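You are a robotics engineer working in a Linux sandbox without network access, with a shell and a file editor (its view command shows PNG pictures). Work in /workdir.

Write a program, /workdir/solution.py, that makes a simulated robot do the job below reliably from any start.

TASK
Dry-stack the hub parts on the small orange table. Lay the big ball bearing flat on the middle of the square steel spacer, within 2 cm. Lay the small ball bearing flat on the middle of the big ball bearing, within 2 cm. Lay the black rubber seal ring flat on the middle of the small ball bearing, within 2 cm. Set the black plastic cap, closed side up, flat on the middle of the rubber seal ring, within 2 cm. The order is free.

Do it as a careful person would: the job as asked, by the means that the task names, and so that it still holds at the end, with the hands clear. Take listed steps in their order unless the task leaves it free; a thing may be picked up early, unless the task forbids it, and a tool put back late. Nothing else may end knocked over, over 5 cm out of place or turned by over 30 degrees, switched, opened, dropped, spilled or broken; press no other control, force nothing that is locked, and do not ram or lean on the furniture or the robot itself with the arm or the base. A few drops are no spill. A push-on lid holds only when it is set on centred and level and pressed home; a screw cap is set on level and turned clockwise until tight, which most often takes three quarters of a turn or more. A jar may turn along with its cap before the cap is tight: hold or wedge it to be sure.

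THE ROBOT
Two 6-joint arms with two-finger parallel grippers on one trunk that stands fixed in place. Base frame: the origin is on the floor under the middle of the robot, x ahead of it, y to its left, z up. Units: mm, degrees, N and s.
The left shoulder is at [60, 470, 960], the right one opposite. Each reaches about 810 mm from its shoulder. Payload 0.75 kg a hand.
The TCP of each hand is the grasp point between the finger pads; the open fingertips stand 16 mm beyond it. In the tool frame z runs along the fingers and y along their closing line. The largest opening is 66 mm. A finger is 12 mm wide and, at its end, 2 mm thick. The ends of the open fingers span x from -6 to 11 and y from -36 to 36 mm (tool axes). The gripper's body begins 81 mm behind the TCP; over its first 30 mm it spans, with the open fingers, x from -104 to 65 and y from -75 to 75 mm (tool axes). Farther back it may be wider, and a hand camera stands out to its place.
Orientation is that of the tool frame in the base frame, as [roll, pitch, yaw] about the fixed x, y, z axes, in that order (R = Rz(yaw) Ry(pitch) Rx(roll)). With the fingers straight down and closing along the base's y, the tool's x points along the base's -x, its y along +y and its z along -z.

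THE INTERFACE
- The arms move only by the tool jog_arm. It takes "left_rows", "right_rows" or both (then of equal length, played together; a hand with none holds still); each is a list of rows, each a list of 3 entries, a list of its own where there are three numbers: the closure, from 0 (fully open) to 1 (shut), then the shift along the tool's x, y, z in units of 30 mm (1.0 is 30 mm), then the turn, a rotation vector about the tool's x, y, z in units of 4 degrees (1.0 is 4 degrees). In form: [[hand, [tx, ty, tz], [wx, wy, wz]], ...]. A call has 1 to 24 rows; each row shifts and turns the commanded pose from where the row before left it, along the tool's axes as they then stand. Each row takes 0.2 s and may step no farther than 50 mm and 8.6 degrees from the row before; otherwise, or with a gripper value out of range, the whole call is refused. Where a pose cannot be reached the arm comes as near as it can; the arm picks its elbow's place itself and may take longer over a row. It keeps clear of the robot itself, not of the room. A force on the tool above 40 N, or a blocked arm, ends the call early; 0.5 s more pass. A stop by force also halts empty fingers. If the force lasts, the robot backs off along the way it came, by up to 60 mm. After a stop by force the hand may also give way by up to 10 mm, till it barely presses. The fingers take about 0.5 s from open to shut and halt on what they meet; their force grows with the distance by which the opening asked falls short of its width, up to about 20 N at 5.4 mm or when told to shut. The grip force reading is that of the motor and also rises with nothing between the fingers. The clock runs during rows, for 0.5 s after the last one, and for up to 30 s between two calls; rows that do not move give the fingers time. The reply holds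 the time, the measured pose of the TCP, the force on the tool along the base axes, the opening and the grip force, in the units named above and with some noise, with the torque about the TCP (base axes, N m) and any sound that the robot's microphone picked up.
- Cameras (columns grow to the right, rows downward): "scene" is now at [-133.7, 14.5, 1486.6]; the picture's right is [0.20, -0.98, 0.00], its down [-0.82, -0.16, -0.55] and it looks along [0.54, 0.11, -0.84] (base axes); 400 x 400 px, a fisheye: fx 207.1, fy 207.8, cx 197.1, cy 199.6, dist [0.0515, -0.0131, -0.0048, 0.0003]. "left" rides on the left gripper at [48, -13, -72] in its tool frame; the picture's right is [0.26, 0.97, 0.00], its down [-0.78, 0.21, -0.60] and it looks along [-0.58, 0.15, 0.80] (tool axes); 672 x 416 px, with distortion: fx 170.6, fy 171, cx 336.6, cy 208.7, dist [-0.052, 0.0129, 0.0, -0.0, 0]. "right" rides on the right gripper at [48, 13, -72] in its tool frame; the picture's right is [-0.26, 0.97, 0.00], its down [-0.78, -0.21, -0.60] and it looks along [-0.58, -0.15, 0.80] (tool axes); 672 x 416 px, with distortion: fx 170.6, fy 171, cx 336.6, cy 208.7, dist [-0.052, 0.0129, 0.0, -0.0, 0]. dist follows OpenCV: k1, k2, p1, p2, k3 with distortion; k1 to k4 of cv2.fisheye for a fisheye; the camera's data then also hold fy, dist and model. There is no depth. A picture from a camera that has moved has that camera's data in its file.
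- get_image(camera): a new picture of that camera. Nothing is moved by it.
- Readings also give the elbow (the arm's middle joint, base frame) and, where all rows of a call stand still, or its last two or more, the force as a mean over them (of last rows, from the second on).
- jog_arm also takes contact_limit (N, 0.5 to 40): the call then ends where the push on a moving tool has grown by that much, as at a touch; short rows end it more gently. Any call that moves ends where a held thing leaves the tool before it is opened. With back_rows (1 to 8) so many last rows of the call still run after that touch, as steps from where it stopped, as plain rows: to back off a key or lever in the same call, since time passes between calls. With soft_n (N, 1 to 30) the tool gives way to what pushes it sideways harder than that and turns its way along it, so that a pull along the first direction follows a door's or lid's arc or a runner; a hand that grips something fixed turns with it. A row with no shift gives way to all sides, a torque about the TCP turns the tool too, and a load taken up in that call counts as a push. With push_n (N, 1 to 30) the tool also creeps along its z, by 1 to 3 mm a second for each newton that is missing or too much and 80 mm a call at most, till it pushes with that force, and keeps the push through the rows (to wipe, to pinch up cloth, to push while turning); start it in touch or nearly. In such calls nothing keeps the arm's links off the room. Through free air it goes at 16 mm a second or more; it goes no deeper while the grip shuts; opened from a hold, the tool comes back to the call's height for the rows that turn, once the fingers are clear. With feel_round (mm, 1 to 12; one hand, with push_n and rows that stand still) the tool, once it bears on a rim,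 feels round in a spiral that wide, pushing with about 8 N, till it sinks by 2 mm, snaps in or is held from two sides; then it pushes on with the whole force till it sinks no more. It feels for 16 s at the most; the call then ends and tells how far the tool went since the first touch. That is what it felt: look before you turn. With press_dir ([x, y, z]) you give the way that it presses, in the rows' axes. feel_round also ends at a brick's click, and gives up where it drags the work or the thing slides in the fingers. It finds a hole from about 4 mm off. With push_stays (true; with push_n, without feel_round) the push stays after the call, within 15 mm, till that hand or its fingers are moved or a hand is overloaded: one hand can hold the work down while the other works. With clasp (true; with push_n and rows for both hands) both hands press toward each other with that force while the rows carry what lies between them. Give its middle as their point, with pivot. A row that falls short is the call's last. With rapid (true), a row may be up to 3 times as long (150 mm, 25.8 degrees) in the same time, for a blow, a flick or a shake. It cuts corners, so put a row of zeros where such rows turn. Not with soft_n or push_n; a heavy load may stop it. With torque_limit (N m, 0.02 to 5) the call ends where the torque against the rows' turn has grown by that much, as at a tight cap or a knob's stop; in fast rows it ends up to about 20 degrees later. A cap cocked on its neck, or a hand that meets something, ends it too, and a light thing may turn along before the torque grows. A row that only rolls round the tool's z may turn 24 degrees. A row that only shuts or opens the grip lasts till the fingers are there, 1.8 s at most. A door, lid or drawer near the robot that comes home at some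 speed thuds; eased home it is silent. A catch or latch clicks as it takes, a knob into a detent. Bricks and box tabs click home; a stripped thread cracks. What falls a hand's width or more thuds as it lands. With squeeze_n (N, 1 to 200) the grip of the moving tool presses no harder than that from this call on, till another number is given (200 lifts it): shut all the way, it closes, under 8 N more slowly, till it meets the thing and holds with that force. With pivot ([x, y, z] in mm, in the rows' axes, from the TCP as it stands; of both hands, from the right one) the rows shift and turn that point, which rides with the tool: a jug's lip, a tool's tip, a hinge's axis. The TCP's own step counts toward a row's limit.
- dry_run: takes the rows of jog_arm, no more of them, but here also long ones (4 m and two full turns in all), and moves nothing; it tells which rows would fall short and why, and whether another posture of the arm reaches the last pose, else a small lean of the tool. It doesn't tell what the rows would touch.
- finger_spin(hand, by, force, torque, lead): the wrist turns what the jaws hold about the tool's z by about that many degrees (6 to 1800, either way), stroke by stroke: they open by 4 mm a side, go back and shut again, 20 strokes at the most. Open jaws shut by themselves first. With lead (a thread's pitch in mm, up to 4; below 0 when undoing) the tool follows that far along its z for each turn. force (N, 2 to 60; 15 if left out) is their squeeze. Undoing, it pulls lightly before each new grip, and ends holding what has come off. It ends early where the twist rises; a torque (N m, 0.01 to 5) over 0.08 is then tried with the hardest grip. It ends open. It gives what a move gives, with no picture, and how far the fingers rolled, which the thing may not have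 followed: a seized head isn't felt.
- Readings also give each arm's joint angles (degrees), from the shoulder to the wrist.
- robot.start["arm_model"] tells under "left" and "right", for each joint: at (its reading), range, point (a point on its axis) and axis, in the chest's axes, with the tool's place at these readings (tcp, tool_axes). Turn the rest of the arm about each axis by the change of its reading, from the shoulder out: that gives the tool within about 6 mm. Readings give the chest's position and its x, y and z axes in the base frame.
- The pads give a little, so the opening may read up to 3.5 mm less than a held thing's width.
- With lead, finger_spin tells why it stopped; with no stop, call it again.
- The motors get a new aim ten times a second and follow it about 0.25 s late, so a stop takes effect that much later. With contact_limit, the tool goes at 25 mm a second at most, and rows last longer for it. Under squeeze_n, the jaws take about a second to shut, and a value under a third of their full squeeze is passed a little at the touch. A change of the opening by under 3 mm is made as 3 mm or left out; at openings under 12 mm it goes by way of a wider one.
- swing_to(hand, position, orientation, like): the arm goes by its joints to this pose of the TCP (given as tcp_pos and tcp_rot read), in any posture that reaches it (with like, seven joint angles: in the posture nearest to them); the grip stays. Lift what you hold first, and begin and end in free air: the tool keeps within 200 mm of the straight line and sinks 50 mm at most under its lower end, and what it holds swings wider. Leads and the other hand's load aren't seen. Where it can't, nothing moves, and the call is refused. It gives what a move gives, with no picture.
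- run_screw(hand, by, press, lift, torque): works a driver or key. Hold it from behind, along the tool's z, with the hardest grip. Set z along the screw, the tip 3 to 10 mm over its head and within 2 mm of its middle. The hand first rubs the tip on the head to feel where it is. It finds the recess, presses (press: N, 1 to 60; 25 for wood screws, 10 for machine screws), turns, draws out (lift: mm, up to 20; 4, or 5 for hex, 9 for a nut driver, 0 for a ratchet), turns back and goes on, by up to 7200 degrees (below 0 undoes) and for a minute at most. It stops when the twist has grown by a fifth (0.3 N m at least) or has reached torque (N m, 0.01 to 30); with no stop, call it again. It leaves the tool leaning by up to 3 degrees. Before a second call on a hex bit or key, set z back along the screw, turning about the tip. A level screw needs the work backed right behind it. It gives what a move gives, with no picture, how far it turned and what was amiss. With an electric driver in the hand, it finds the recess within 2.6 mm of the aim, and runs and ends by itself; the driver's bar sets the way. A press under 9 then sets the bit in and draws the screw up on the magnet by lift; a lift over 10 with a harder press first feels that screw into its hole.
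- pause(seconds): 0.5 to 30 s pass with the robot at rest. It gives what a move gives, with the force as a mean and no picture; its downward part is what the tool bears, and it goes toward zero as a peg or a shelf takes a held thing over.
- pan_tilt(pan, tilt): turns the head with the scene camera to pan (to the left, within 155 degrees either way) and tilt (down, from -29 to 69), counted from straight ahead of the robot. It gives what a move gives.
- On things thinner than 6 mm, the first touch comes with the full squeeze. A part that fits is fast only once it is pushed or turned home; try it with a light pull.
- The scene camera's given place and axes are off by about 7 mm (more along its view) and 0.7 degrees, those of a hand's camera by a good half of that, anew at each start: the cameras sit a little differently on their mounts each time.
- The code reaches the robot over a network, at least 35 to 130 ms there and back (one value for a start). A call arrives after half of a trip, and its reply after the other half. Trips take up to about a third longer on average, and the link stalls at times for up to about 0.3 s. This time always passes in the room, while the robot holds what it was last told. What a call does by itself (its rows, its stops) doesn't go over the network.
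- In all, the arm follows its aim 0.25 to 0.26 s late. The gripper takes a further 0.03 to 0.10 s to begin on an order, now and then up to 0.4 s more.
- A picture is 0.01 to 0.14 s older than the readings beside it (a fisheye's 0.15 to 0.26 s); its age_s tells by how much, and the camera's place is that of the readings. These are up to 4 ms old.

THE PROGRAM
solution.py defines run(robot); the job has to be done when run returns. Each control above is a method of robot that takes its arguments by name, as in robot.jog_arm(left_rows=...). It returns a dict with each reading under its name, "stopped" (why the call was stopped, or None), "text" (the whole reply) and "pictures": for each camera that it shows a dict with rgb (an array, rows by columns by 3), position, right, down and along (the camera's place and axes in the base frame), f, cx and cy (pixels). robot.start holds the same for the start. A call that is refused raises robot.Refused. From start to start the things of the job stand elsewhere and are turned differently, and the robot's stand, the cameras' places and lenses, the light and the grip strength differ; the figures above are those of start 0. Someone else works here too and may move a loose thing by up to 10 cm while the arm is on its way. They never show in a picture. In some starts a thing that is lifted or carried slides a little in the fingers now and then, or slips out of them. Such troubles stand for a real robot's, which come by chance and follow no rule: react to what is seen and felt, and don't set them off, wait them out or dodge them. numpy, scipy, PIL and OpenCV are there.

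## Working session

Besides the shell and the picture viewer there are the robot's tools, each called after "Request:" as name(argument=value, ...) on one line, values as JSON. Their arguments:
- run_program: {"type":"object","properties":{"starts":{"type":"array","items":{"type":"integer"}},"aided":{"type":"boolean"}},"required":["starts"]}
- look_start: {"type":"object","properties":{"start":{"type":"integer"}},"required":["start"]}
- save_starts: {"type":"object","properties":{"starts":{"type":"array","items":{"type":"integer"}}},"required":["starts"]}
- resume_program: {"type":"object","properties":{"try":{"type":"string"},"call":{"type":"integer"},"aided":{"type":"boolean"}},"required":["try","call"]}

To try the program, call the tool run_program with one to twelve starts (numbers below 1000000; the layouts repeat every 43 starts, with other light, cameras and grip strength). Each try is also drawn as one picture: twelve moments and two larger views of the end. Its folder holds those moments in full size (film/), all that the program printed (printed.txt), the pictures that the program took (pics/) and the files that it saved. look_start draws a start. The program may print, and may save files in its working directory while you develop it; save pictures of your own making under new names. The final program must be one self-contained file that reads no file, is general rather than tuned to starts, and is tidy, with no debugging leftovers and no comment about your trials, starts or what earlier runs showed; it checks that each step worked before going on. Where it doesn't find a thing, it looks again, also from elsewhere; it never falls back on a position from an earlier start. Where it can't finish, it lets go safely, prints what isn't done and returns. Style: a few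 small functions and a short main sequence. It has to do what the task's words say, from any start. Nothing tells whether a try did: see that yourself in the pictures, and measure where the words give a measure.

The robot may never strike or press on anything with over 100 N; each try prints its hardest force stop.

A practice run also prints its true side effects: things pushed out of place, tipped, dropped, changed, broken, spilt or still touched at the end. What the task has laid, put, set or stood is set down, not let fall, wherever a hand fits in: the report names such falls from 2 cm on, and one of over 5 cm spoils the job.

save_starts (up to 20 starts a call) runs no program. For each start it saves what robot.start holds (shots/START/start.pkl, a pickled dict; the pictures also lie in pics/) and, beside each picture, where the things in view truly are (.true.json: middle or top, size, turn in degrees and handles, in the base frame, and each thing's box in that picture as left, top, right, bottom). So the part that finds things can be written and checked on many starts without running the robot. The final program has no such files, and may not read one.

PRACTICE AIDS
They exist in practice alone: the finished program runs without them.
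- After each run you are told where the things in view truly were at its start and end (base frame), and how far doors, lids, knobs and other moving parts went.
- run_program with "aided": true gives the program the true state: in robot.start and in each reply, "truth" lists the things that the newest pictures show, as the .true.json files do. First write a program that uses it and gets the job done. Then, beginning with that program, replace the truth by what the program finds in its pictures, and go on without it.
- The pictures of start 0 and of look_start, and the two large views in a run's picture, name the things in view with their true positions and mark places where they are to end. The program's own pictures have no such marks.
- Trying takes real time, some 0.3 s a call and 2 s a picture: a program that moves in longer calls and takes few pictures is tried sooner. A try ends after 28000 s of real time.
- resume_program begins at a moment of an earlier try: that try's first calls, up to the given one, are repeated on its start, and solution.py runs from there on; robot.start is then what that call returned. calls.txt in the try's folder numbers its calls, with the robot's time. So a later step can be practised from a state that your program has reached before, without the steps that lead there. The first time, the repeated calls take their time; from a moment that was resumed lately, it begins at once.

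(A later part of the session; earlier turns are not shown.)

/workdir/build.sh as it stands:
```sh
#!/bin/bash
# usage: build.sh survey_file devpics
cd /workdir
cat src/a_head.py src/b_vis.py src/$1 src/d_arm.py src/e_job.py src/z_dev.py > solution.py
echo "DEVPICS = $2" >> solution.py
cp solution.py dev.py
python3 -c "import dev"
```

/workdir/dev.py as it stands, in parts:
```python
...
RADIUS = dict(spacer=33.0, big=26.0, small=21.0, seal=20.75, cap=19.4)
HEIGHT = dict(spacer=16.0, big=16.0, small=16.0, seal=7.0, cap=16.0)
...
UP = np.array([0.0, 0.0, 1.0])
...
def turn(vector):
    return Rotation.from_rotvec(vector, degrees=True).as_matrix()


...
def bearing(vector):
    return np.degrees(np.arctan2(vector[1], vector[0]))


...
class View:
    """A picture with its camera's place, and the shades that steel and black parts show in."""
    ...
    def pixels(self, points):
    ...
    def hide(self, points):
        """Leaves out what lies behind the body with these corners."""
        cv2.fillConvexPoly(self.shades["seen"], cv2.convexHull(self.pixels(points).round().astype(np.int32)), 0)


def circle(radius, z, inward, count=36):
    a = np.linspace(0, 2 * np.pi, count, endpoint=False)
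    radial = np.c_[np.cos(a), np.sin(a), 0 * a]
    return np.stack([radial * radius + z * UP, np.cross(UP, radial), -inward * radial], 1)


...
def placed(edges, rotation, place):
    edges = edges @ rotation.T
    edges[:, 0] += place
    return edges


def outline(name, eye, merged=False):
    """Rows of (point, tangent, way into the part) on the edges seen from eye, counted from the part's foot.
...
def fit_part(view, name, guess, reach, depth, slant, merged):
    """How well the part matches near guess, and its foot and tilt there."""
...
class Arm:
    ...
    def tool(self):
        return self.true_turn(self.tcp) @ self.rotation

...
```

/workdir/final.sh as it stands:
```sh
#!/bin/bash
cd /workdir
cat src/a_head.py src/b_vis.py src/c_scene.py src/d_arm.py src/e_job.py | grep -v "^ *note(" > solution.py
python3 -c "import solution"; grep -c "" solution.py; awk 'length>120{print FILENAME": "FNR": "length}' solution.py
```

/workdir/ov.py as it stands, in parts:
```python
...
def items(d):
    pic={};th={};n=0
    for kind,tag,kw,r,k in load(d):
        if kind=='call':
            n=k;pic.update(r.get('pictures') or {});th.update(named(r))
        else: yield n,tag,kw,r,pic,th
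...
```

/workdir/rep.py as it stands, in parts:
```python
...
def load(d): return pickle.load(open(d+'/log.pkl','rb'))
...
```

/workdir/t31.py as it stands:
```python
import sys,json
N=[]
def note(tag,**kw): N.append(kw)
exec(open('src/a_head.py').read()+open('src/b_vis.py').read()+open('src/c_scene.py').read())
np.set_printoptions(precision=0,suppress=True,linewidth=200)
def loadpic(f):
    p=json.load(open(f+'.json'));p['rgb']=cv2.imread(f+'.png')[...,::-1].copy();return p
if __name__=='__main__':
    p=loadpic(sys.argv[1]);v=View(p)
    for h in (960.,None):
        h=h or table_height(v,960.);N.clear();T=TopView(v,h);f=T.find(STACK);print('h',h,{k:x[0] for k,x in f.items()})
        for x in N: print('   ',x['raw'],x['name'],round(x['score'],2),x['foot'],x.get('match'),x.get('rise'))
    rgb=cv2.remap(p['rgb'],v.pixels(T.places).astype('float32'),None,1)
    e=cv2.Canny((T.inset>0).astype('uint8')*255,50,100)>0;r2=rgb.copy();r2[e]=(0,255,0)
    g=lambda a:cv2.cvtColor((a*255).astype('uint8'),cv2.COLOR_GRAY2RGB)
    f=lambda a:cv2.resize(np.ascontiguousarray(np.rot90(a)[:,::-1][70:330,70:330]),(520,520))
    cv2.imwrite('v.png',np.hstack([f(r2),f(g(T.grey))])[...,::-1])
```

View /workdir/runs/020_start193/film.png

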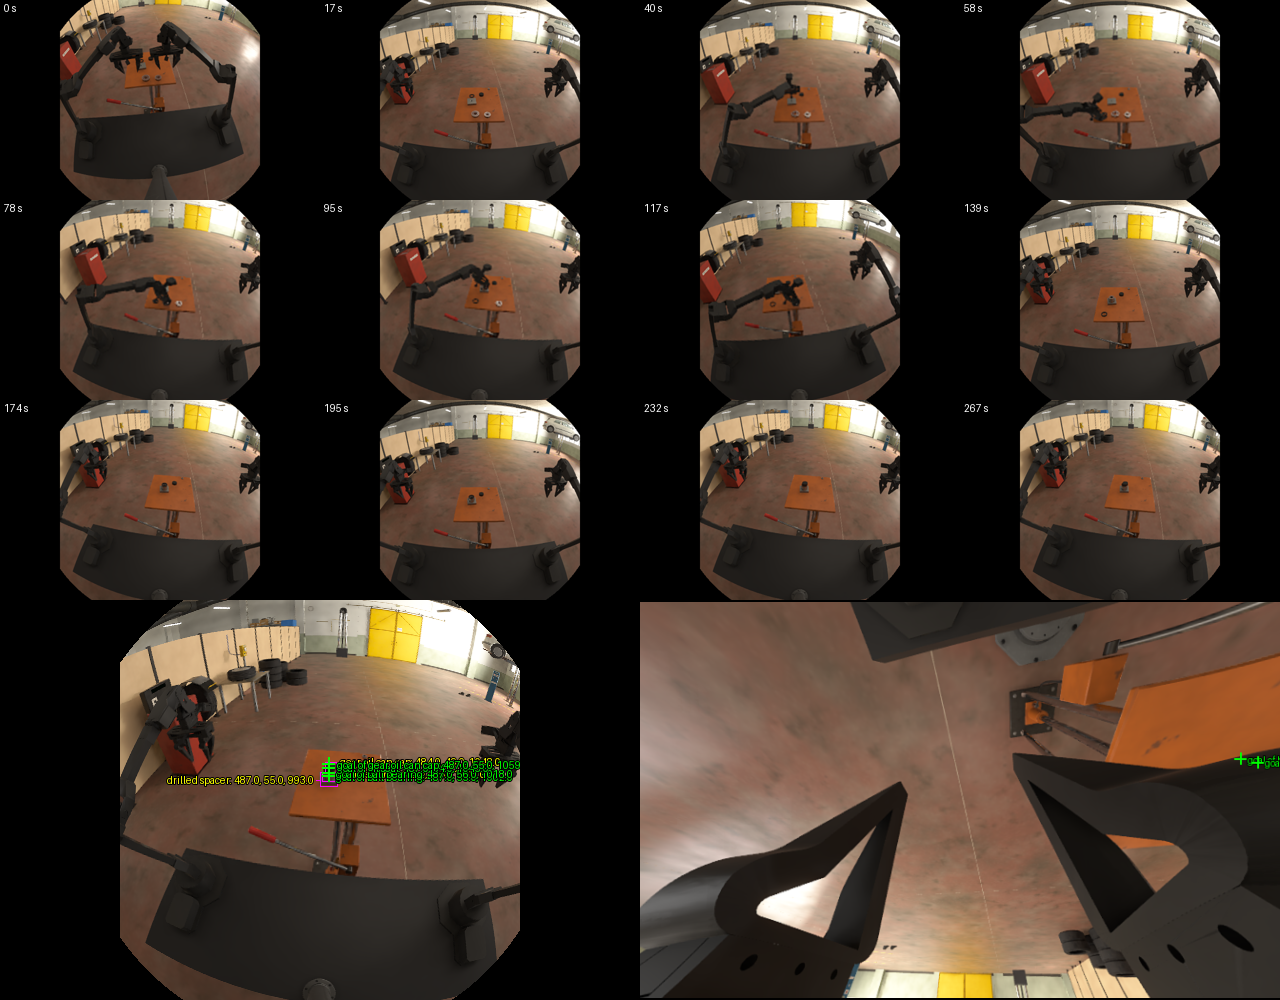

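```bash
cd /workdir && python3 -c "
import cv2,numpy as np,glob
fs='128_left 137_left 139_left 162_left 174_right 182_right 185_right 187_right 192_right 205_right 207_right 215_right 217_right 223_right 223_right'.split()
T=[]
for f in fs:
    a=cv2.resize(cv2.imread(f'runs/020_start193/pics/{f}.png')[50:250,240:440],None,fx=1.5,fy=1.5,interpolation=cv2.INTER_CUBIC);a=(255*(a/255.)**0.65).astype('uint8')
    cv2.putText(a,f,(4,16),0,0.55,(0,255,0),1);T.append(a)
cv2.imwrite('v.png',np.vstack([np.hstack(T[i:i+5]) for i in range(0,15,5)]))"
```

```text
(no output)
```

View /workdir/v.png

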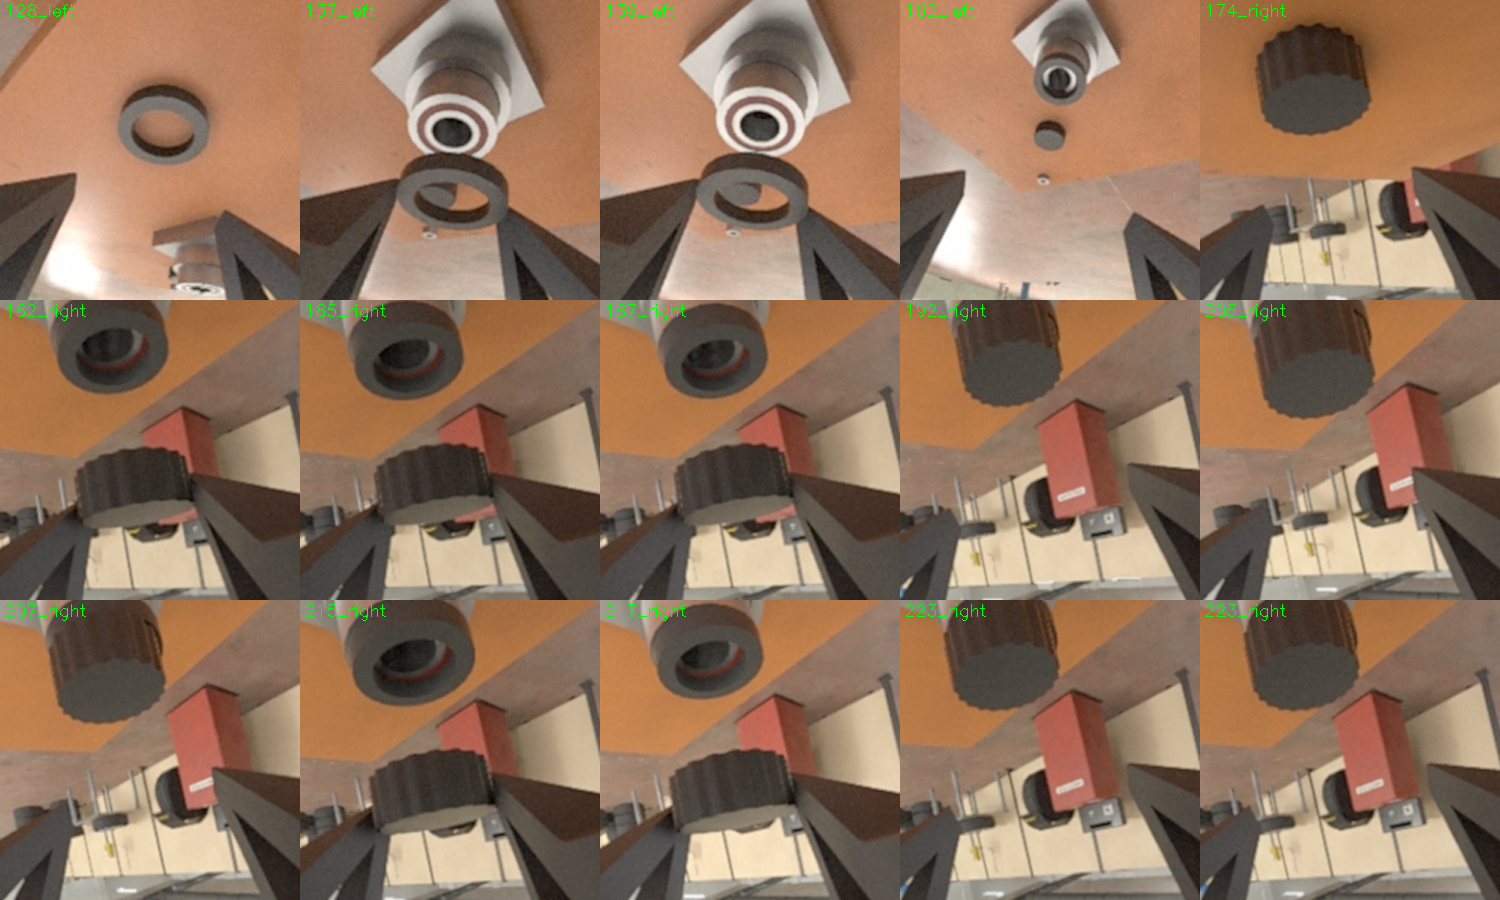

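```bash
cd /workdir && ./build.sh c_scene.py False && cat rep.py | head -40
```

```text
import pickle,sys,glob,numpy as np
from dev import named,Rotation
np.set_printoptions(precision=1,suppress=True,linewidth=220)
def load(d): return pickle.load(open(d+'/log.pkl','rb'))
def show(d,lo=0,hi=1e9,skip=('lower','slide','aim','down','lifted')):
    th={};clock=0;n=0
    print('=====',d)
    for kind,tag,kw,r,k in load(d):
        if kind=='call':
            n=k;clock=r.get('clock',clock)
            new=named(r)
            if lo<=n<=hi:
                for a,t in new.items():
                    if a in th and a in('spacer','big','small','seal','cap','nut') and np.linalg.norm(np.array(t['centre'])-th[a]['centre'])>2.9 and '-t' in sys.argv: print(f'      truth {a} {t["centre"]} tilt {t.get("tilt")}')
                if r.get('stopped') or 'sound' in r: print('   STOP',k,tag,r.get('stopped'),r.get('sound'))
            th.update(new)
        elif (tag not in skip or '-a' in sys.argv) and lo<=n<=hi:
            if tag=='map': print(n,'map',f"h{kw['height']:.0f} b{kw['built']}",' '.join(f'{a[:3]}{v.round().astype(int)}' for a,v in kw['feet'].items()),'cl',[np.round(c).astype(int).tolist() for c in kw['clutter']]);continue
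            print(n,f'{clock:.0f}s',tag,r.get('side','-')[0],' '.join(f'{a}={v:.2f}' if isinstance(v,float) else f'{a}={v}' for a,v in kw.items()))
if __name__=='__main__':
    a=[x for x in sys.argv[1:] if x[0]!='-']
    for d in sorted(glob.glob('runs/'+a[0])): show(d,*map(int,a[1:]))
```

Request:
run_program(starts=[193], aided=true)

```text
start 193: the program ran to its end; ended at 210 s after 150 calls; force stops 0; side effects: none; picture: runs/021_start193/film.png
truly, at the start (base frame, mm): ball bearing middle [356.0, 25.0, 993.0], turned 135.0 degrees; drilled spacer middle [487.0, 55.0, 993.0], turned -84.0 degrees; ball bearing middle [348.0, -56.0, 993.0], turned -134.0 degrees; oil seal middle [564.0, 58.0, 988.0], turned -151.0 degrees; gear oil can cap middle [577.0, -21.0, 993.0], turned 37.0 degrees; gearbox jack lever middle [244.0, 138.0, 855.0], turned to -0.0 degrees (shut 0.0, open 34.0); gearbox table middle [500.0, 0.0, 848.0], slid to -0.0 (shut 0.0, open 90.0); m-twelve nut middle [664.0, -90.0, 990.0], turned -90.0 degrees
truly, at the end (base frame, mm): ball bearing middle [488.0, 54.0, 1009.0], turned 148.0 degrees; drilled spacer middle [487.0, 55.0, 993.0], turned -84.0 degrees; ball bearing middle [490.0, 53.0, 1025.0], turned -117.0 degrees; oil seal middle [489.0, 55.0, 1036.0], turned 167.0 degrees; gear oil can cap middle [488.0, 55.0, 1048.0], turned 46.0 degrees
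truly, parts that move: gearbox jack lever turns from 0 (shut) to 34 (open) degrees: -0 at the start, -0 to -0 on the way, -0 at the end; gearbox table slides from 0 (shut) to 90 (open) mm: -0 at the start, -0 to -0 on the way, -0 at the end; gearbox jack release valve turns from 0 (shut) to 90 (open) degrees: 0 at the start, 0 to 0 on the way, 0 at the end
All parts are stacked.
```

```bash
cd /workdir && ./final.sh && cmp solution.py old/final_019.py; python3 rep.py '021*' 95 150 | cut -c1-200; python3 - <<'E'
import pickle,numpy as np,glob
np.set_printoptions(precision=1,suppress=True,linewidth=200)
L=pickle.load(open('runs/021_start193/log.pkl','rb'))
seen=set()
for k,t,kw,r,n in L:
    if k=='note' and 'mount' in r:
        key=(r['side'],tuple(r['mount'].round(1)))
        if key not in seen: seen.add(key);print(key,round(r['mount_match'],2))
# mounts in all logged tries
M={'left':[],'right':[]}
for d in sorted(glob.glob('runs/01[2-8]*')):
    try:L=pickle.load(open(d+'/log.pkl','rb'))
    except Exception: continue
    last={}
    for k,t,kw,r,n in L:
        if k=='note' and t=='measure': last[r['side']]=[*r['mount'],100*r['mount_match']]
    for s,v in last.items(): M[s].append(v)
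for s,v in M.items(): print(s,len(v));print(np.percentile(v,[0,5,50,95,100],0))
E
```

```text
943
===== runs/021_start193
97 map h978 b3 spa[494  56 978] cap[584 -22 978] sea[352 104 978] big[494  56 994] sma[ 496   55 1010] cl [[679, -96, 989, 20]]
97 140s choose l name=seal cost=3.00 goal=[ 496.2   54.7 1026.5]
100 144s measure l name=seal guess=[347.2 107.  983.3] foot=[353.4 109.1 982.3] tilt=[ 0.1 -0.1  0. ] match=0.98
100 144s plan l cost=3.00 heading=-51.42 tilt=30 offset=[1.3 5.  3.8] skew=[-0.8 -2.4  0. ]
104 148s measure l name=seal guess=[353.3 109.  982.3] foot=[351.2 107.5 981.9] tilt=[-0.2  0.2  0. ] match=0.97
106 149s measure l name=seal guess=[351.4 107.7 981.9] foot=[351.3 107.9 981.9] tilt=[-0.1 -0.1  0. ] match=0.97
111 158s grip l width=41.60
114 162s measure l name=small guess=[ 495.5   58.6 1013.8] foot=[ 491.7   57.2 1015.2] tilt=[-0.2 -0.4  0. ] match=0.95
116 164s measure l name=small guess=[ 491.3   57.4 1015.2] foot=[ 491.1   57.7 1014.9] tilt=[ 0.1 -0.1  0. ] match=0.96
118 167s set l err=[ 0.4  0.3 -0.9] width=41.60
121 171s measure l name=seal guess=[ 491.    57.6 1031. ] foot=[ 491.1   58.3 1029.7] tilt=[0. 0. 0.] match=0.98
121 171s placed l name=seal off=[-0.4  0.6 -1.3]
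126 map h978 b4 spa[494  56 978] cap[584 -22 978] big[494  56 994] sma[ 496   55 1010] sea[ 496   55 1026] cl [[677, -92, 989, 15]]
126 177s choose r name=cap cost=5.00 goal=[ 496.4   55.5 1033.5]
129 181s measure r name=cap guess=[584.  -22.  978.5] foot=[573.7 -18.5 992.1] tilt=[2.1 3.1 0. ] match=0.97
129 181s plan r cost=5.20 heading=40.52 tilt=52 offset=[-5.  -0.1 14.3] skew=[-3.6 -1.   0. ]
133 186s measure r name=cap guess=[579.  -22.1 992.7] foot=[577.1 -22.4 991.1] tilt=[0.5 0.3 0. ] match=0.78
137 192s grip r width=38.60
140 197s measure r name=seal guess=[ 489.6   54.9 1039.1] foot=[ 489.5   54.7 1039. ] tilt=[ 1.2 -0.2  0. ] match=0.75
142 199s measure r name=seal guess=[ 489.4   53.7 1038.8] foot=[ 489.4   53.4 1039.3] tilt=[1.1 0.2 0. ] match=0.80
144 202s set r err=[-0.7 -0.   0.7] width=38.60
147 205s measure r name=cap guess=[ 489.6   52.5 1046.1] foot=[ 487.3   51.4 1046.9] tilt=[0.4 0.2 0. ] match=0.70
147 205s placed r name=cap off=[-2.3  0.9  0.7]
('left', (np.float64(49.8), np.float64(-14.4), np.float64(-73.0))) 0.98
('right', (np.float64(45.5), np.float64(14.5), np.float64(-69.1))) 0.98
left 48
[[ 37.8 -19.3 -83.6  77.4]
 [ 42.6 -18.2 -82.1  83.8]
 [ 48.  -13.3 -74.3  98.4]
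 [ 53.9  -9.  -66.8  99.6]
 [ 57.8  -8.  -64.9  99.6]]
right 49
[[ 40.8   8.8 -83.   74.2]
 [ 43.    9.8 -82.3  80.1]
 [ 47.3  13.3 -72.6  94.4]
 [ 53.4  17.7 -65.3  99.3]
 [ 54.6  20.5 -63.8  99.6]]
```

```bash
cd /workdir && python3 -c "
import cv2,numpy as np,glob
a=sorted(glob.glob('runs/021_start193/pics/*_right.png'))[-5:]
fs=[f'runs/020_start193/pics/{f}_right.png' for f in (170,174,182,187,192)]+a
T=[]
for f in fs:
    a=cv2.resize(cv2.imread(f)[20:250,240:440],None,fx=1.5,fy=1.5,interpolation=cv2.INTER_CUBIC);a=(255*(a/255.)**0.65).astype('uint8')
    cv2.putText(a,f[5:8]+' '+f[-13:-4],(4,335),0,0.55,(0,255,0),1);T.append(a)
cv2.imwrite('v.png',np.vstack([np.hstack(T[i:i+5]) for i in range(0,10,5)]))"
```

```text
(no output)
```

View /workdir/v.png

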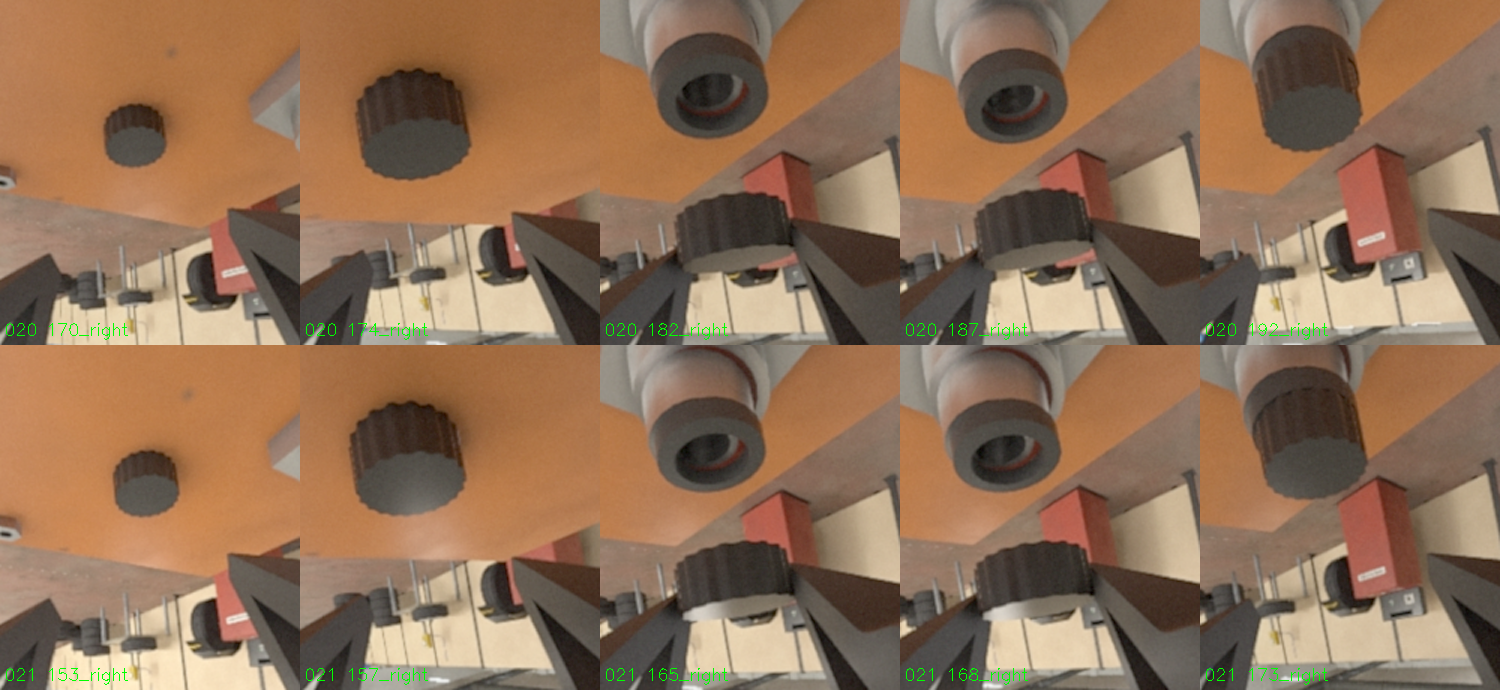

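```bash
cd /workdir && cat > t36.py <<'E'
from t31 import *
import pickle
from dev import named
np.set_printoptions(precision=1,suppress=True,linewidth=200)
L=pickle.load(open('runs/021_start193/log.pkl','rb'))
st=[r for k,t,kw,r,n in L if k=='note' and t=='measure' and r['side']=='right'][-2]
mount,lens,skew=st['mount'],st['lens'],st['skew'];sh=np.array([60,-470,960.])
def view(f):
    p=loadpic(f);A=np.array([p[k] for k in('right','down','along')]);R=(np.linalg.inv(lens)@A).T
    tcp=np.array(p['position'])-R@[48,13,-72];tool=turn(turn(UP*bearing(tcp-sh))@skew)@R
    v=View(p,tcp+tool@mount,lens@tool.T);name,foot,axes=st['held']
    rims=np.concatenate([circle(RADIUS[name]+1.5,z,1)[:,0] for z in(-1,HEIGHT[name]+1)]);v.hide(tcp+(foot+rims@axes.T)@tool.T)
    return v,tcp
T=[]
for f in ['020_start193/pics/%d_right'%i for i in(182,185,187,215,217)]+['021_start193/pics/168_right']:
    v,tcp=view('runs/'+f);print(f,tcp);im=cv2.resize(v.data['rgb'][20:140,250:370],None,fx=4,fy=4,interpolation=cv2.INTER_CUBIC);im=(255*(im/255.)**.6).astype('uint8')
    best=None
    for merged in(False,True):
        o=[]
        for z in(1027,1033,1039,1045,1051):
            m,foot,tilt=fit_part(v,'seal',np.array([489.5,54,z]),20,0,1.5,merged);o.append(f'{m:.2f}{foot.round().astype(int)}')
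            if best is None or m>best[0]: best=m,foot,tilt,merged
        print('  ',merged,*o)
    e=placed(outline('seal',v.eye-best[1],best[3]),turn(best[2]),best[1])
    for q in (v.pixels(e[:,0])-[250,20]+.5)*4-.5: cv2.circle(im,tuple(int(x) for x in q.round()),1,(0,255,0),-1)
    T.append(im)
cv2.imwrite('v.png',np.vstack([np.hstack(T[:3]),np.hstack(T[3:])])[...,::-1])
E
python3 t36.py
```

```text
020_start193/pics/182_right [ 480.8   44.3 1111.2]
   False 0.55[ 488   56 1037] 0.56[ 487   55 1038] 0.67[ 486   53 1039] 0.62[ 484   50 1042] 0.31[ 478   48 1045]
   True 0.40[ 498   70 1027] 0.76[ 484   50 1042] 0.75[ 484   50 1042] 0.73[ 484   50 1042] 0.70[ 484   50 1042]
020_start193/pics/185_right [ 478.6   43.  1110.1]
   False 0.32[ 499   70 1027] 0.64[ 487   53 1040] 0.63[ 487   53 1040] 0.59[ 484   50 1042] 0.12[ 477   43 1049]
   True 0.32[ 502   73 1025] 0.79[ 485   50 1042] 0.74[ 484   50 1042] 0.72[ 484   50 1042] 0.69[ 484   50 1042]
020_start193/pics/187_right [ 477.7   37.8 1112.9]
   False 0.64[ 487   55 1039] 0.67[ 487   53 1040] 0.67[ 486   53 1040] 0.63[ 484   50 1042] 0.13[ 474   41 1052]
   True 0.36[ 500   72 1026] 0.77[ 485   50 1042] 0.75[ 484   50 1042] 0.76[ 484   50 1042] 0.71[ 484   50 1042]
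020_start193/pics/215_right [ 487.7   47.8 1100.8]
   False 0.31[ 498   70 1028] 0.64[ 487   54 1039] 0.66[ 487   54 1040] 0.62[ 485   50 1042] 0.14[ 467   36 1053]
   True 0.30[ 500   73 1026] 0.75[ 485   50 1042] 0.73[ 485   50 1042] 0.72[ 485   50 1042] 0.19[ 469   36 1053]
020_start193/pics/217_right [ 477.9   38.2 1110.7]
   False 0.32[ 501   71 1027] 0.64[ 487   53 1039] 0.65[ 487   53 1040] 0.64[ 485   49 1042] 0.19[ 475   41 1049]
   True 0.37[ 500   71 1027] 0.80[ 485   50 1042] 0.78[ 485   50 1042] 0.75[ 485   49 1042] 0.73[ 484   49 1042]
021_start193/pics/168_right [ 479.    41.4 1109. ]
   False 0.63[ 491   54 1038] 0.69[ 490   53 1040] 0.69[ 489   53 1040] 0.59[ 487   49 1043] 0.33[ 481   48 1045]
   True 0.34[ 511   77 1023] 0.78[ 489   53 1040] 0.80[ 489   52 1040] 0.72[ 487   49 1043] 0.13[ 471   34 1052]
```

View /workdir/v.png

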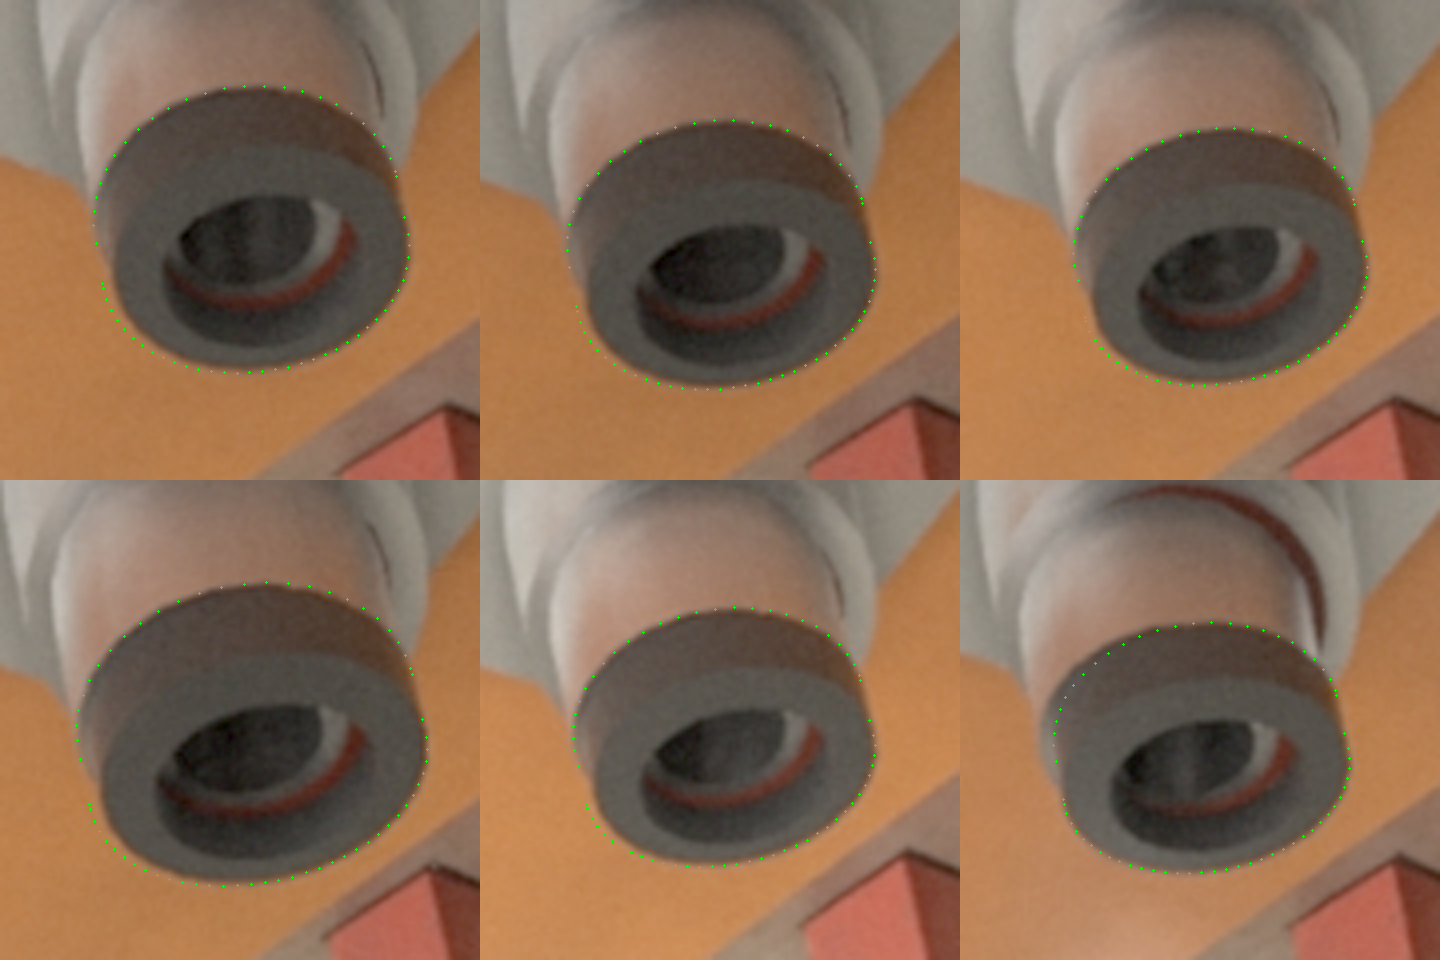

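```bash
cd /workdir && cmp solution.py old/final_019.py && cmp solution.py runs/020_start193/solution.py && echo same as the tried tidy program
```

```text
same as the tried tidy program
```

Request:
run_program(starts=[196,197,198,199,200,201,202,203,204])

```text
start 196: the program ran to its end; ended at 145 s after 118 calls; force stops 0; side effects: none; picture: runs/022_start196/film.png
truly, at the start (base frame, mm): ball bearing middle [380.0, 59.0, 993.0], turned -84.0 degrees; drilled spacer middle [329.0, -61.0, 993.0], turned -167.0 degrees; ball bearing middle [370.0, -147.0, 993.0], turned 51.0 degrees; oil seal middle [471.0, 16.0, 988.0], turned 32.0 degrees; gear oil can cap middle [524.0, -123.0, 993.0], turned 124.0 degrees; m-twelve nut middle [581.0, -90.0, 990.0], turned -90.0 degrees; gearbox jack lever middle [244.0, 138.0, 855.0], turned to -0.0 degrees (shut 0.0, open 34.0); gearbox table middle [500.0, 0.0, 848.0], slid to -0.0 (shut 0.0, open 90.0)
truly, at the end (base frame, mm): ball bearing middle [330.0, -62.0, 1009.0], turned -95.0 degrees; drilled spacer middle [329.0, -61.0, 993.0], turned -167.0 degrees; ball bearing middle [330.0, -63.0, 1025.0], turned 63.0 degrees; oil seal middle [329.0, -62.0, 1036.0], turned 17.0 degrees; gear oil can cap middle [329.0, -64.0, 1048.0], turned 145.0 degrees
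truly, parts that move: gearbox jack lever turns from 0 (shut) to 34 (open) degrees: -0 at the start, -0 to -0 on the way, -0 at the end; gearbox table slides from 0 (shut) to 90 (open) mm: -0 at the start, -0 to -0 on the way, -0 at the end; gearbox jack release valve turns from 0 (shut) to 90 (open) degrees: 0 at the start, 0 to 0 on the way, 0 at the end
All parts are stacked.

start 197: the program ran to its end; ended at 158 s after 118 calls; force stops 0; side effects: none; picture: runs/022_start197/film.png
truly, at the start (base frame, mm): ball bearing middle [595.0, 110.0, 993.0], turned 177.0 degrees; drilled spacer middle [521.0, -62.0, 993.0], turned -157.0 degrees; ball bearing middle [409.0, -47.0, 993.0], turned 47.0 degrees; oil seal middle [630.0, 4.0, 988.0], turned 114.0 degrees; gear oil can cap middle [549.0, -168.0, 993.0], turned -13.0 degrees; m-twelve nut middle [619.0, -180.0, 990.0], turned -135.0 degrees
truly, at the end (base frame, mm): ball bearing middle [521.0, -62.0, 1009.0], turned 159.0 degrees; drilled spacer middle [521.0, -62.0, 993.0], turned -157.0 degrees; ball bearing middle [521.0, -60.0, 1025.0], turned 38.0 degrees; oil seal middle [521.0, -60.0, 1036.0], turned 101.0 degrees; gear oil can cap middle [520.0, -60.0, 1048.0], turned -3.0 degrees
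truly, parts that move: gearbox jack lever turns from 0 (shut) to 34 (open) degrees: -0 at the start, -0 to -0 on the way, -0 at the end; gearbox table slides from 0 (shut) to 90 (open) mm: -0 at the start, -0 to -0 on the way, -0 at the end
All parts are stacked.

start 198: the program ran to its end; ended at 200 s after 145 calls; force stops 0; side effects: none; picture: runs/022_start198/film.png
truly, at the start (base frame, mm): ball bearing middle [444.0, 108.0, 993.0], turned 18.0 degrees; drilled spacer middle [612.0, -67.0, 993.0], turned -145.0 degrees; ball bearing middle [390.0, -50.0, 993.0], turned -16.0 degrees; oil seal middle [615.0, 46.0, 988.0], turned 50.0 degrees; gear oil can cap middle [490.0, -27.0, 993.0], turned 4.0 degrees; gearbox jack lever middle [294.0, 188.0, 855.0], turned to -0.0 degrees (shut 0.0, open 34.0); gearbox table middle [550.0, 50.0, 848.0], slid to -0.0 (shut 0.0, open 90.0)
truly, at the end (base frame, mm): ball bearing middle [613.0, -66.0, 1009.0], turned -4.0 degrees; drilled spacer middle [612.0, -67.0, 993.0], turned -145.0 degrees; ball bearing middle [613.0, -66.0, 1025.0], turned -35.0 degrees; oil seal middle [611.0, -66.0, 1036.0], turned 10.0 degrees; gear oil can cap middle [610.0, -66.0, 1048.0], turned -6.0 degrees; gearbox jack lever middle [294.0, 188.0, 855.0], turned to -0.0 degrees (shut 0.0, open 34.0)
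truly, parts that move: gearbox jack lever turns from 0 (shut) to 34 (open) degrees: -0 at the start, -0 to -0 on the way, -0 at the end; gearbox table slides from 0 (shut) to 90 (open) mm: -0 at the start, -0 to -0 on the way, -0 at the end; gearbox jack release valve turns from 0 (shut) to 90 (open) degrees: 0 at the start, 0 to 0 on the way, 0 at the end
All parts are stacked.

start 199: the program ran to its end; ended at 153 s after 119 calls; force stops 0; side effects: none; picture: runs/022_start199/film.png
truly, at the start (base frame, mm): ball bearing middle [566.0, -10.0, 993.0], turned 157.0 degrees; drilled spacer middle [342.0, 14.0, 993.0], turned -97.0 degrees; ball bearing middle [575.0, 90.0, 993.0], turned 157.0 degrees; oil seal middle [438.0, -94.0, 988.0], turned 106.0 degrees; gear oil can cap middle [383.0, 188.0, 993.0], turned 28.0 degrees; m-twelve nut middle [275.0, 140.0, 990.0], turned 90.0 degrees; gearbox table middle [450.0, 50.0, 848.0], slid to -0.0 (shut 0.0, open 90.0)
truly, at the end (base frame, mm): ball bearing middle [342.0, 16.0, 1009.0], turned 176.0 degrees; drilled spacer middle [342.0, 14.0, 993.0], turned -98.0 degrees; ball bearing middle [342.0, 15.0, 1025.0], turned 136.0 degrees; oil seal middle [341.0, 15.0, 1036.0], turned 123.0 degrees; gear oil can cap middle [341.0, 15.0, 1048.0], turned 9.0 degrees
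truly, parts that move: gearbox table slides from 0 (shut) to 90 (open) mm: -0 at the start, -0 to -0 on the way, -0 at the end; gearbox jack lever turns from 0 (shut) to 34 (open) degrees: -0 at the start, -0 to -0 on the way, -0 at the end
All parts are stacked.

start 200: the program ran to its end; ended at 159 s after 121 calls; force stops 0; side effects: none; picture: runs/022_start200/film.png
truly, at the start (base frame, mm): ball bearing middle [347.0, 52.0, 993.0], turned -89.0 degrees; drilled spacer middle [561.0, 57.0, 993.0], turned 127.0 degrees; ball bearing middle [444.0, -140.0, 993.0], turned -55.0 degrees; oil seal middle [644.0, 144.0, 988.0], turned 172.0 degrees; gear oil can cap middle [550.0, -48.0, 993.0], turned -114.0 degrees; gearbox jack lever middle [244.0, 138.0, 855.0], turned to -0.0 degrees (shut 0.0, open 34.0); gearbox table middle [500.0, 0.0, 848.0], slid to -0.0 (shut 0.0, open 90.0); m-twelve nut middle [653.0, -90.0, 990.0], turned -90.0 degrees
truly, at the end (base frame, mm): ball bearing middle [561.0, 57.0, 1009.0], turned -76.0 degrees; drilled spacer middle [561.0, 57.0, 993.0], turned 127.0 degrees; ball bearing middle [562.0, 59.0, 1025.0], turned -35.0 degrees; oil seal middle [562.0, 61.0, 1036.0], turned 158.0 degrees; gear oil can cap middle [562.0, 62.0, 1048.0], turned -117.0 degrees
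truly, parts that move: gearbox jack lever turns from 0 (shut) to 34 (open) degrees: -0 at the start, -0 to -0 on the way, -0 at the end; gearbox table slides from 0 (shut) to 90 (open) mm: -0 at the start, -0 to -0 on the way, -0 at the end; gearbox jack release valve turns from 0 (shut) to 90 (open) degrees: 0 at the start, 0 to 0 on the way, 0 at the end
All parts are stacked.

start 201: the program ran to its end; ended at 148 s after 119 calls; force stops 0; side effects: none; picture: runs/022_start201/film.png
truly, at the start (base frame, mm): ball bearing middle [395.0, 133.0, 993.0], turned 19.0 degrees; drilled spacer middle [364.0, -38.0, 993.0], turned -117.0 degrees; ball bearing middle [358.0, -132.0, 993.0], turned -177.0 degrees; oil seal middle [509.0, 124.0, 988.0], turned 81.0 degrees; gear oil can cap middle [602.0, -35.0, 993.0], turned -157.0 degrees; gearbox jack lever middle [244.0, 138.0, 855.0], turned to -0.0 degrees (shut 0.0, open 34.0); gearbox table middle [500.0, 0.0, 848.0], slid to -0.0 (shut 0.0, open 90.0); m-twelve nut middle [676.0, -90.0, 990.0], turned -90.0 degrees
truly, at the end (base frame, mm): ball bearing middle [364.0, -39.0, 1009.0], turned 5.0 degrees; drilled spacer middle [364.0, -38.0, 993.0], turned -117.0 degrees; ball bearing middle [364.0, -37.0, 1025.0], turned -172.0 degrees; oil seal middle [363.0, -36.0, 1036.0], turned 57.0 degrees; gear oil can cap middle [364.0, -38.0, 1048.0], turned -142.0 degrees
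truly, parts that move: gearbox jack lever turns from 0 (shut) to 34 (open) degrees: -0 at the start, -0 to -0 on the way, -0 at the end; gearbox table slides from 0 (shut) to 90 (open) mm: -0 at the start, -0 to -0 on the way, -0 at the end; gearbox jack release valve turns from 0 (shut) to 90 (open) degrees: 0 at the start, 0 to 0 on the way, 0 at the end
All parts are stacked.

start 202: the program ran to its end; ended at 148 s after 114 calls; force stops 0; side effects: none; picture: runs/022_start202/film.png
truly, at the start (base frame, mm): ball bearing middle [365.0, 96.0, 993.0], turned 143.0 degrees; drilled spacer middle [461.0, 35.0, 993.0], turned 35.0 degrees; ball bearing middle [375.0, -118.0, 993.0], turned -43.0 degrees; oil seal middle [571.0, 119.0, 988.0], turned 117.0 degrees; gear oil can cap middle [492.0, -74.0, 993.0], turned 101.0 degrees; gearbox jack lever middle [244.0, 138.0, 855.0], turned to -0.0 degrees (shut 0.0, open 34.0); m-twelve nut middle [570.0, -90.0, 990.0], turned -90.0 degrees; gearbox table middle [500.0, 0.0, 848.0], slid to -0.0 (shut 0.0, open 90.0)
truly, at the end (base frame, mm): ball bearing middle [463.0, 33.0, 1009.0], turned 147.0 degrees; drilled spacer middle [461.0, 35.0, 993.0], turned 35.0 degrees; ball bearing middle [463.0, 33.0, 1025.0], turned -28.0 degrees; oil seal middle [463.0, 34.0, 1036.0], turned 103.0 degrees; gear oil can cap middle [463.0, 34.0, 1048.0], turned 109.0 degrees
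truly, parts that move: gearbox jack lever turns from 0 (shut) to 34 (open) degrees: -0 at the start, -0 to -0 on the way, -0 at the end; gearbox table slides from 0 (shut) to 90 (open) mm: -0 at the start, -0 to -0 on the way, -0 at the end; gearbox jack release valve turns from 0 (shut) to 90 (open) degrees: 0 at the start, 0 to 0 on the way, 0 at the end
All parts are stacked.

start 203: the program ran to its end; ended at 164 s after 120 calls; force stops 0; side effects: none; picture: runs/022_start203/film.png
truly, at the start (base frame, mm): ball bearing middle [406.0, -57.0, 993.0], turned 11.0 degrees; drilled spacer middle [582.0, 15.0, 993.0], turned 66.0 degrees; ball bearing middle [538.0, 144.0, 993.0], turned 80.0 degrees; oil seal middle [284.0, 27.0, 988.0], turned -120.0 degrees; gear oil can cap middle [307.0, 131.0, 993.0], turned 85.0 degrees; m-twelve nut middle [260.0, 140.0, 990.0], turned 90.0 degrees; gearbox table middle [450.0, 50.0, 848.0], slid to -0.0 (shut 0.0, open 90.0)
truly, at the end (base frame, mm): ball bearing middle [584.0, 13.0, 1009.0], turned 31.0 degrees; drilled spacer middle [582.0, 15.0, 993.0], turned 66.0 degrees; ball bearing middle [584.0, 13.0, 1025.0], turned 69.0 degrees; oil seal middle [582.0, 13.0, 1036.0], turned -124.0 degrees; gear oil can cap middle [584.0, 13.0, 1048.0], turned 63.0 degrees
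truly, parts that move: gearbox table slides from 0 (shut) to 90 (open) mm: -0 at the start, -0 to -0 on the way, -0 at the end; gearbox jack lever turns from 0 (shut) to 34 (open) degrees: -0 at the start, -0 to -0 on the way, -0 at the end
All parts are stacked.

start 204: the program ran to its end; ended at 146 s after 119 calls; force stops 0; side effects: none; picture: runs/022_start204/film.png
truly, at the start (base frame, mm): ball bearing middle [339.0, 110.0, 993.0], turned 151.0 degrees; drilled spacer middle [395.0, -38.0, 993.0], turned -87.0 degrees; ball bearing middle [392.0, -141.0, 993.0], turned 64.0 degrees; oil seal middle [460.0, 74.0, 988.0], turned -155.0 degrees; gear oil can cap middle [479.0, -137.0, 993.0], turned 39.0 degrees; gearbox jack lever middle [244.0, 138.0, 855.0], turned to -0.0 degrees (shut 0.0, open 34.0); m-twelve nut middle [561.0, -90.0, 990.0], turned -90.0 degrees; gearbox table middle [500.0, 0.0, 848.0], slid to -0.0 (shut 0.0, open 90.0)
truly, at the end (base frame, mm): ball bearing middle [396.0, -38.0, 1009.0], turned 146.0 degrees; drilled spacer middle [395.0, -38.0, 993.0], turned -87.0 degrees; ball bearing middle [397.0, -37.0, 1025.0], turned 74.0 degrees; oil seal middle [396.0, -36.0, 1036.0], turned -169.0 degrees; gear oil can cap middle [397.0, -35.0, 1048.0], turned 55.0 degrees
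truly, parts that move: gearbox jack lever turns from 0 (shut) to 34 (open) degrees: -0 at the start, -0 to -0 on the way, -0 at the end; gearbox table slides from 0 (shut) to 90 (open) mm: -0 at the start, -0 to -0 on the way, -0 at the end; gearbox jack release valve turns from 0 (shut) to 90 (open) degrees: 0 at the start, 0 to 0 on the way, 0 at the end
All parts are stacked.
```

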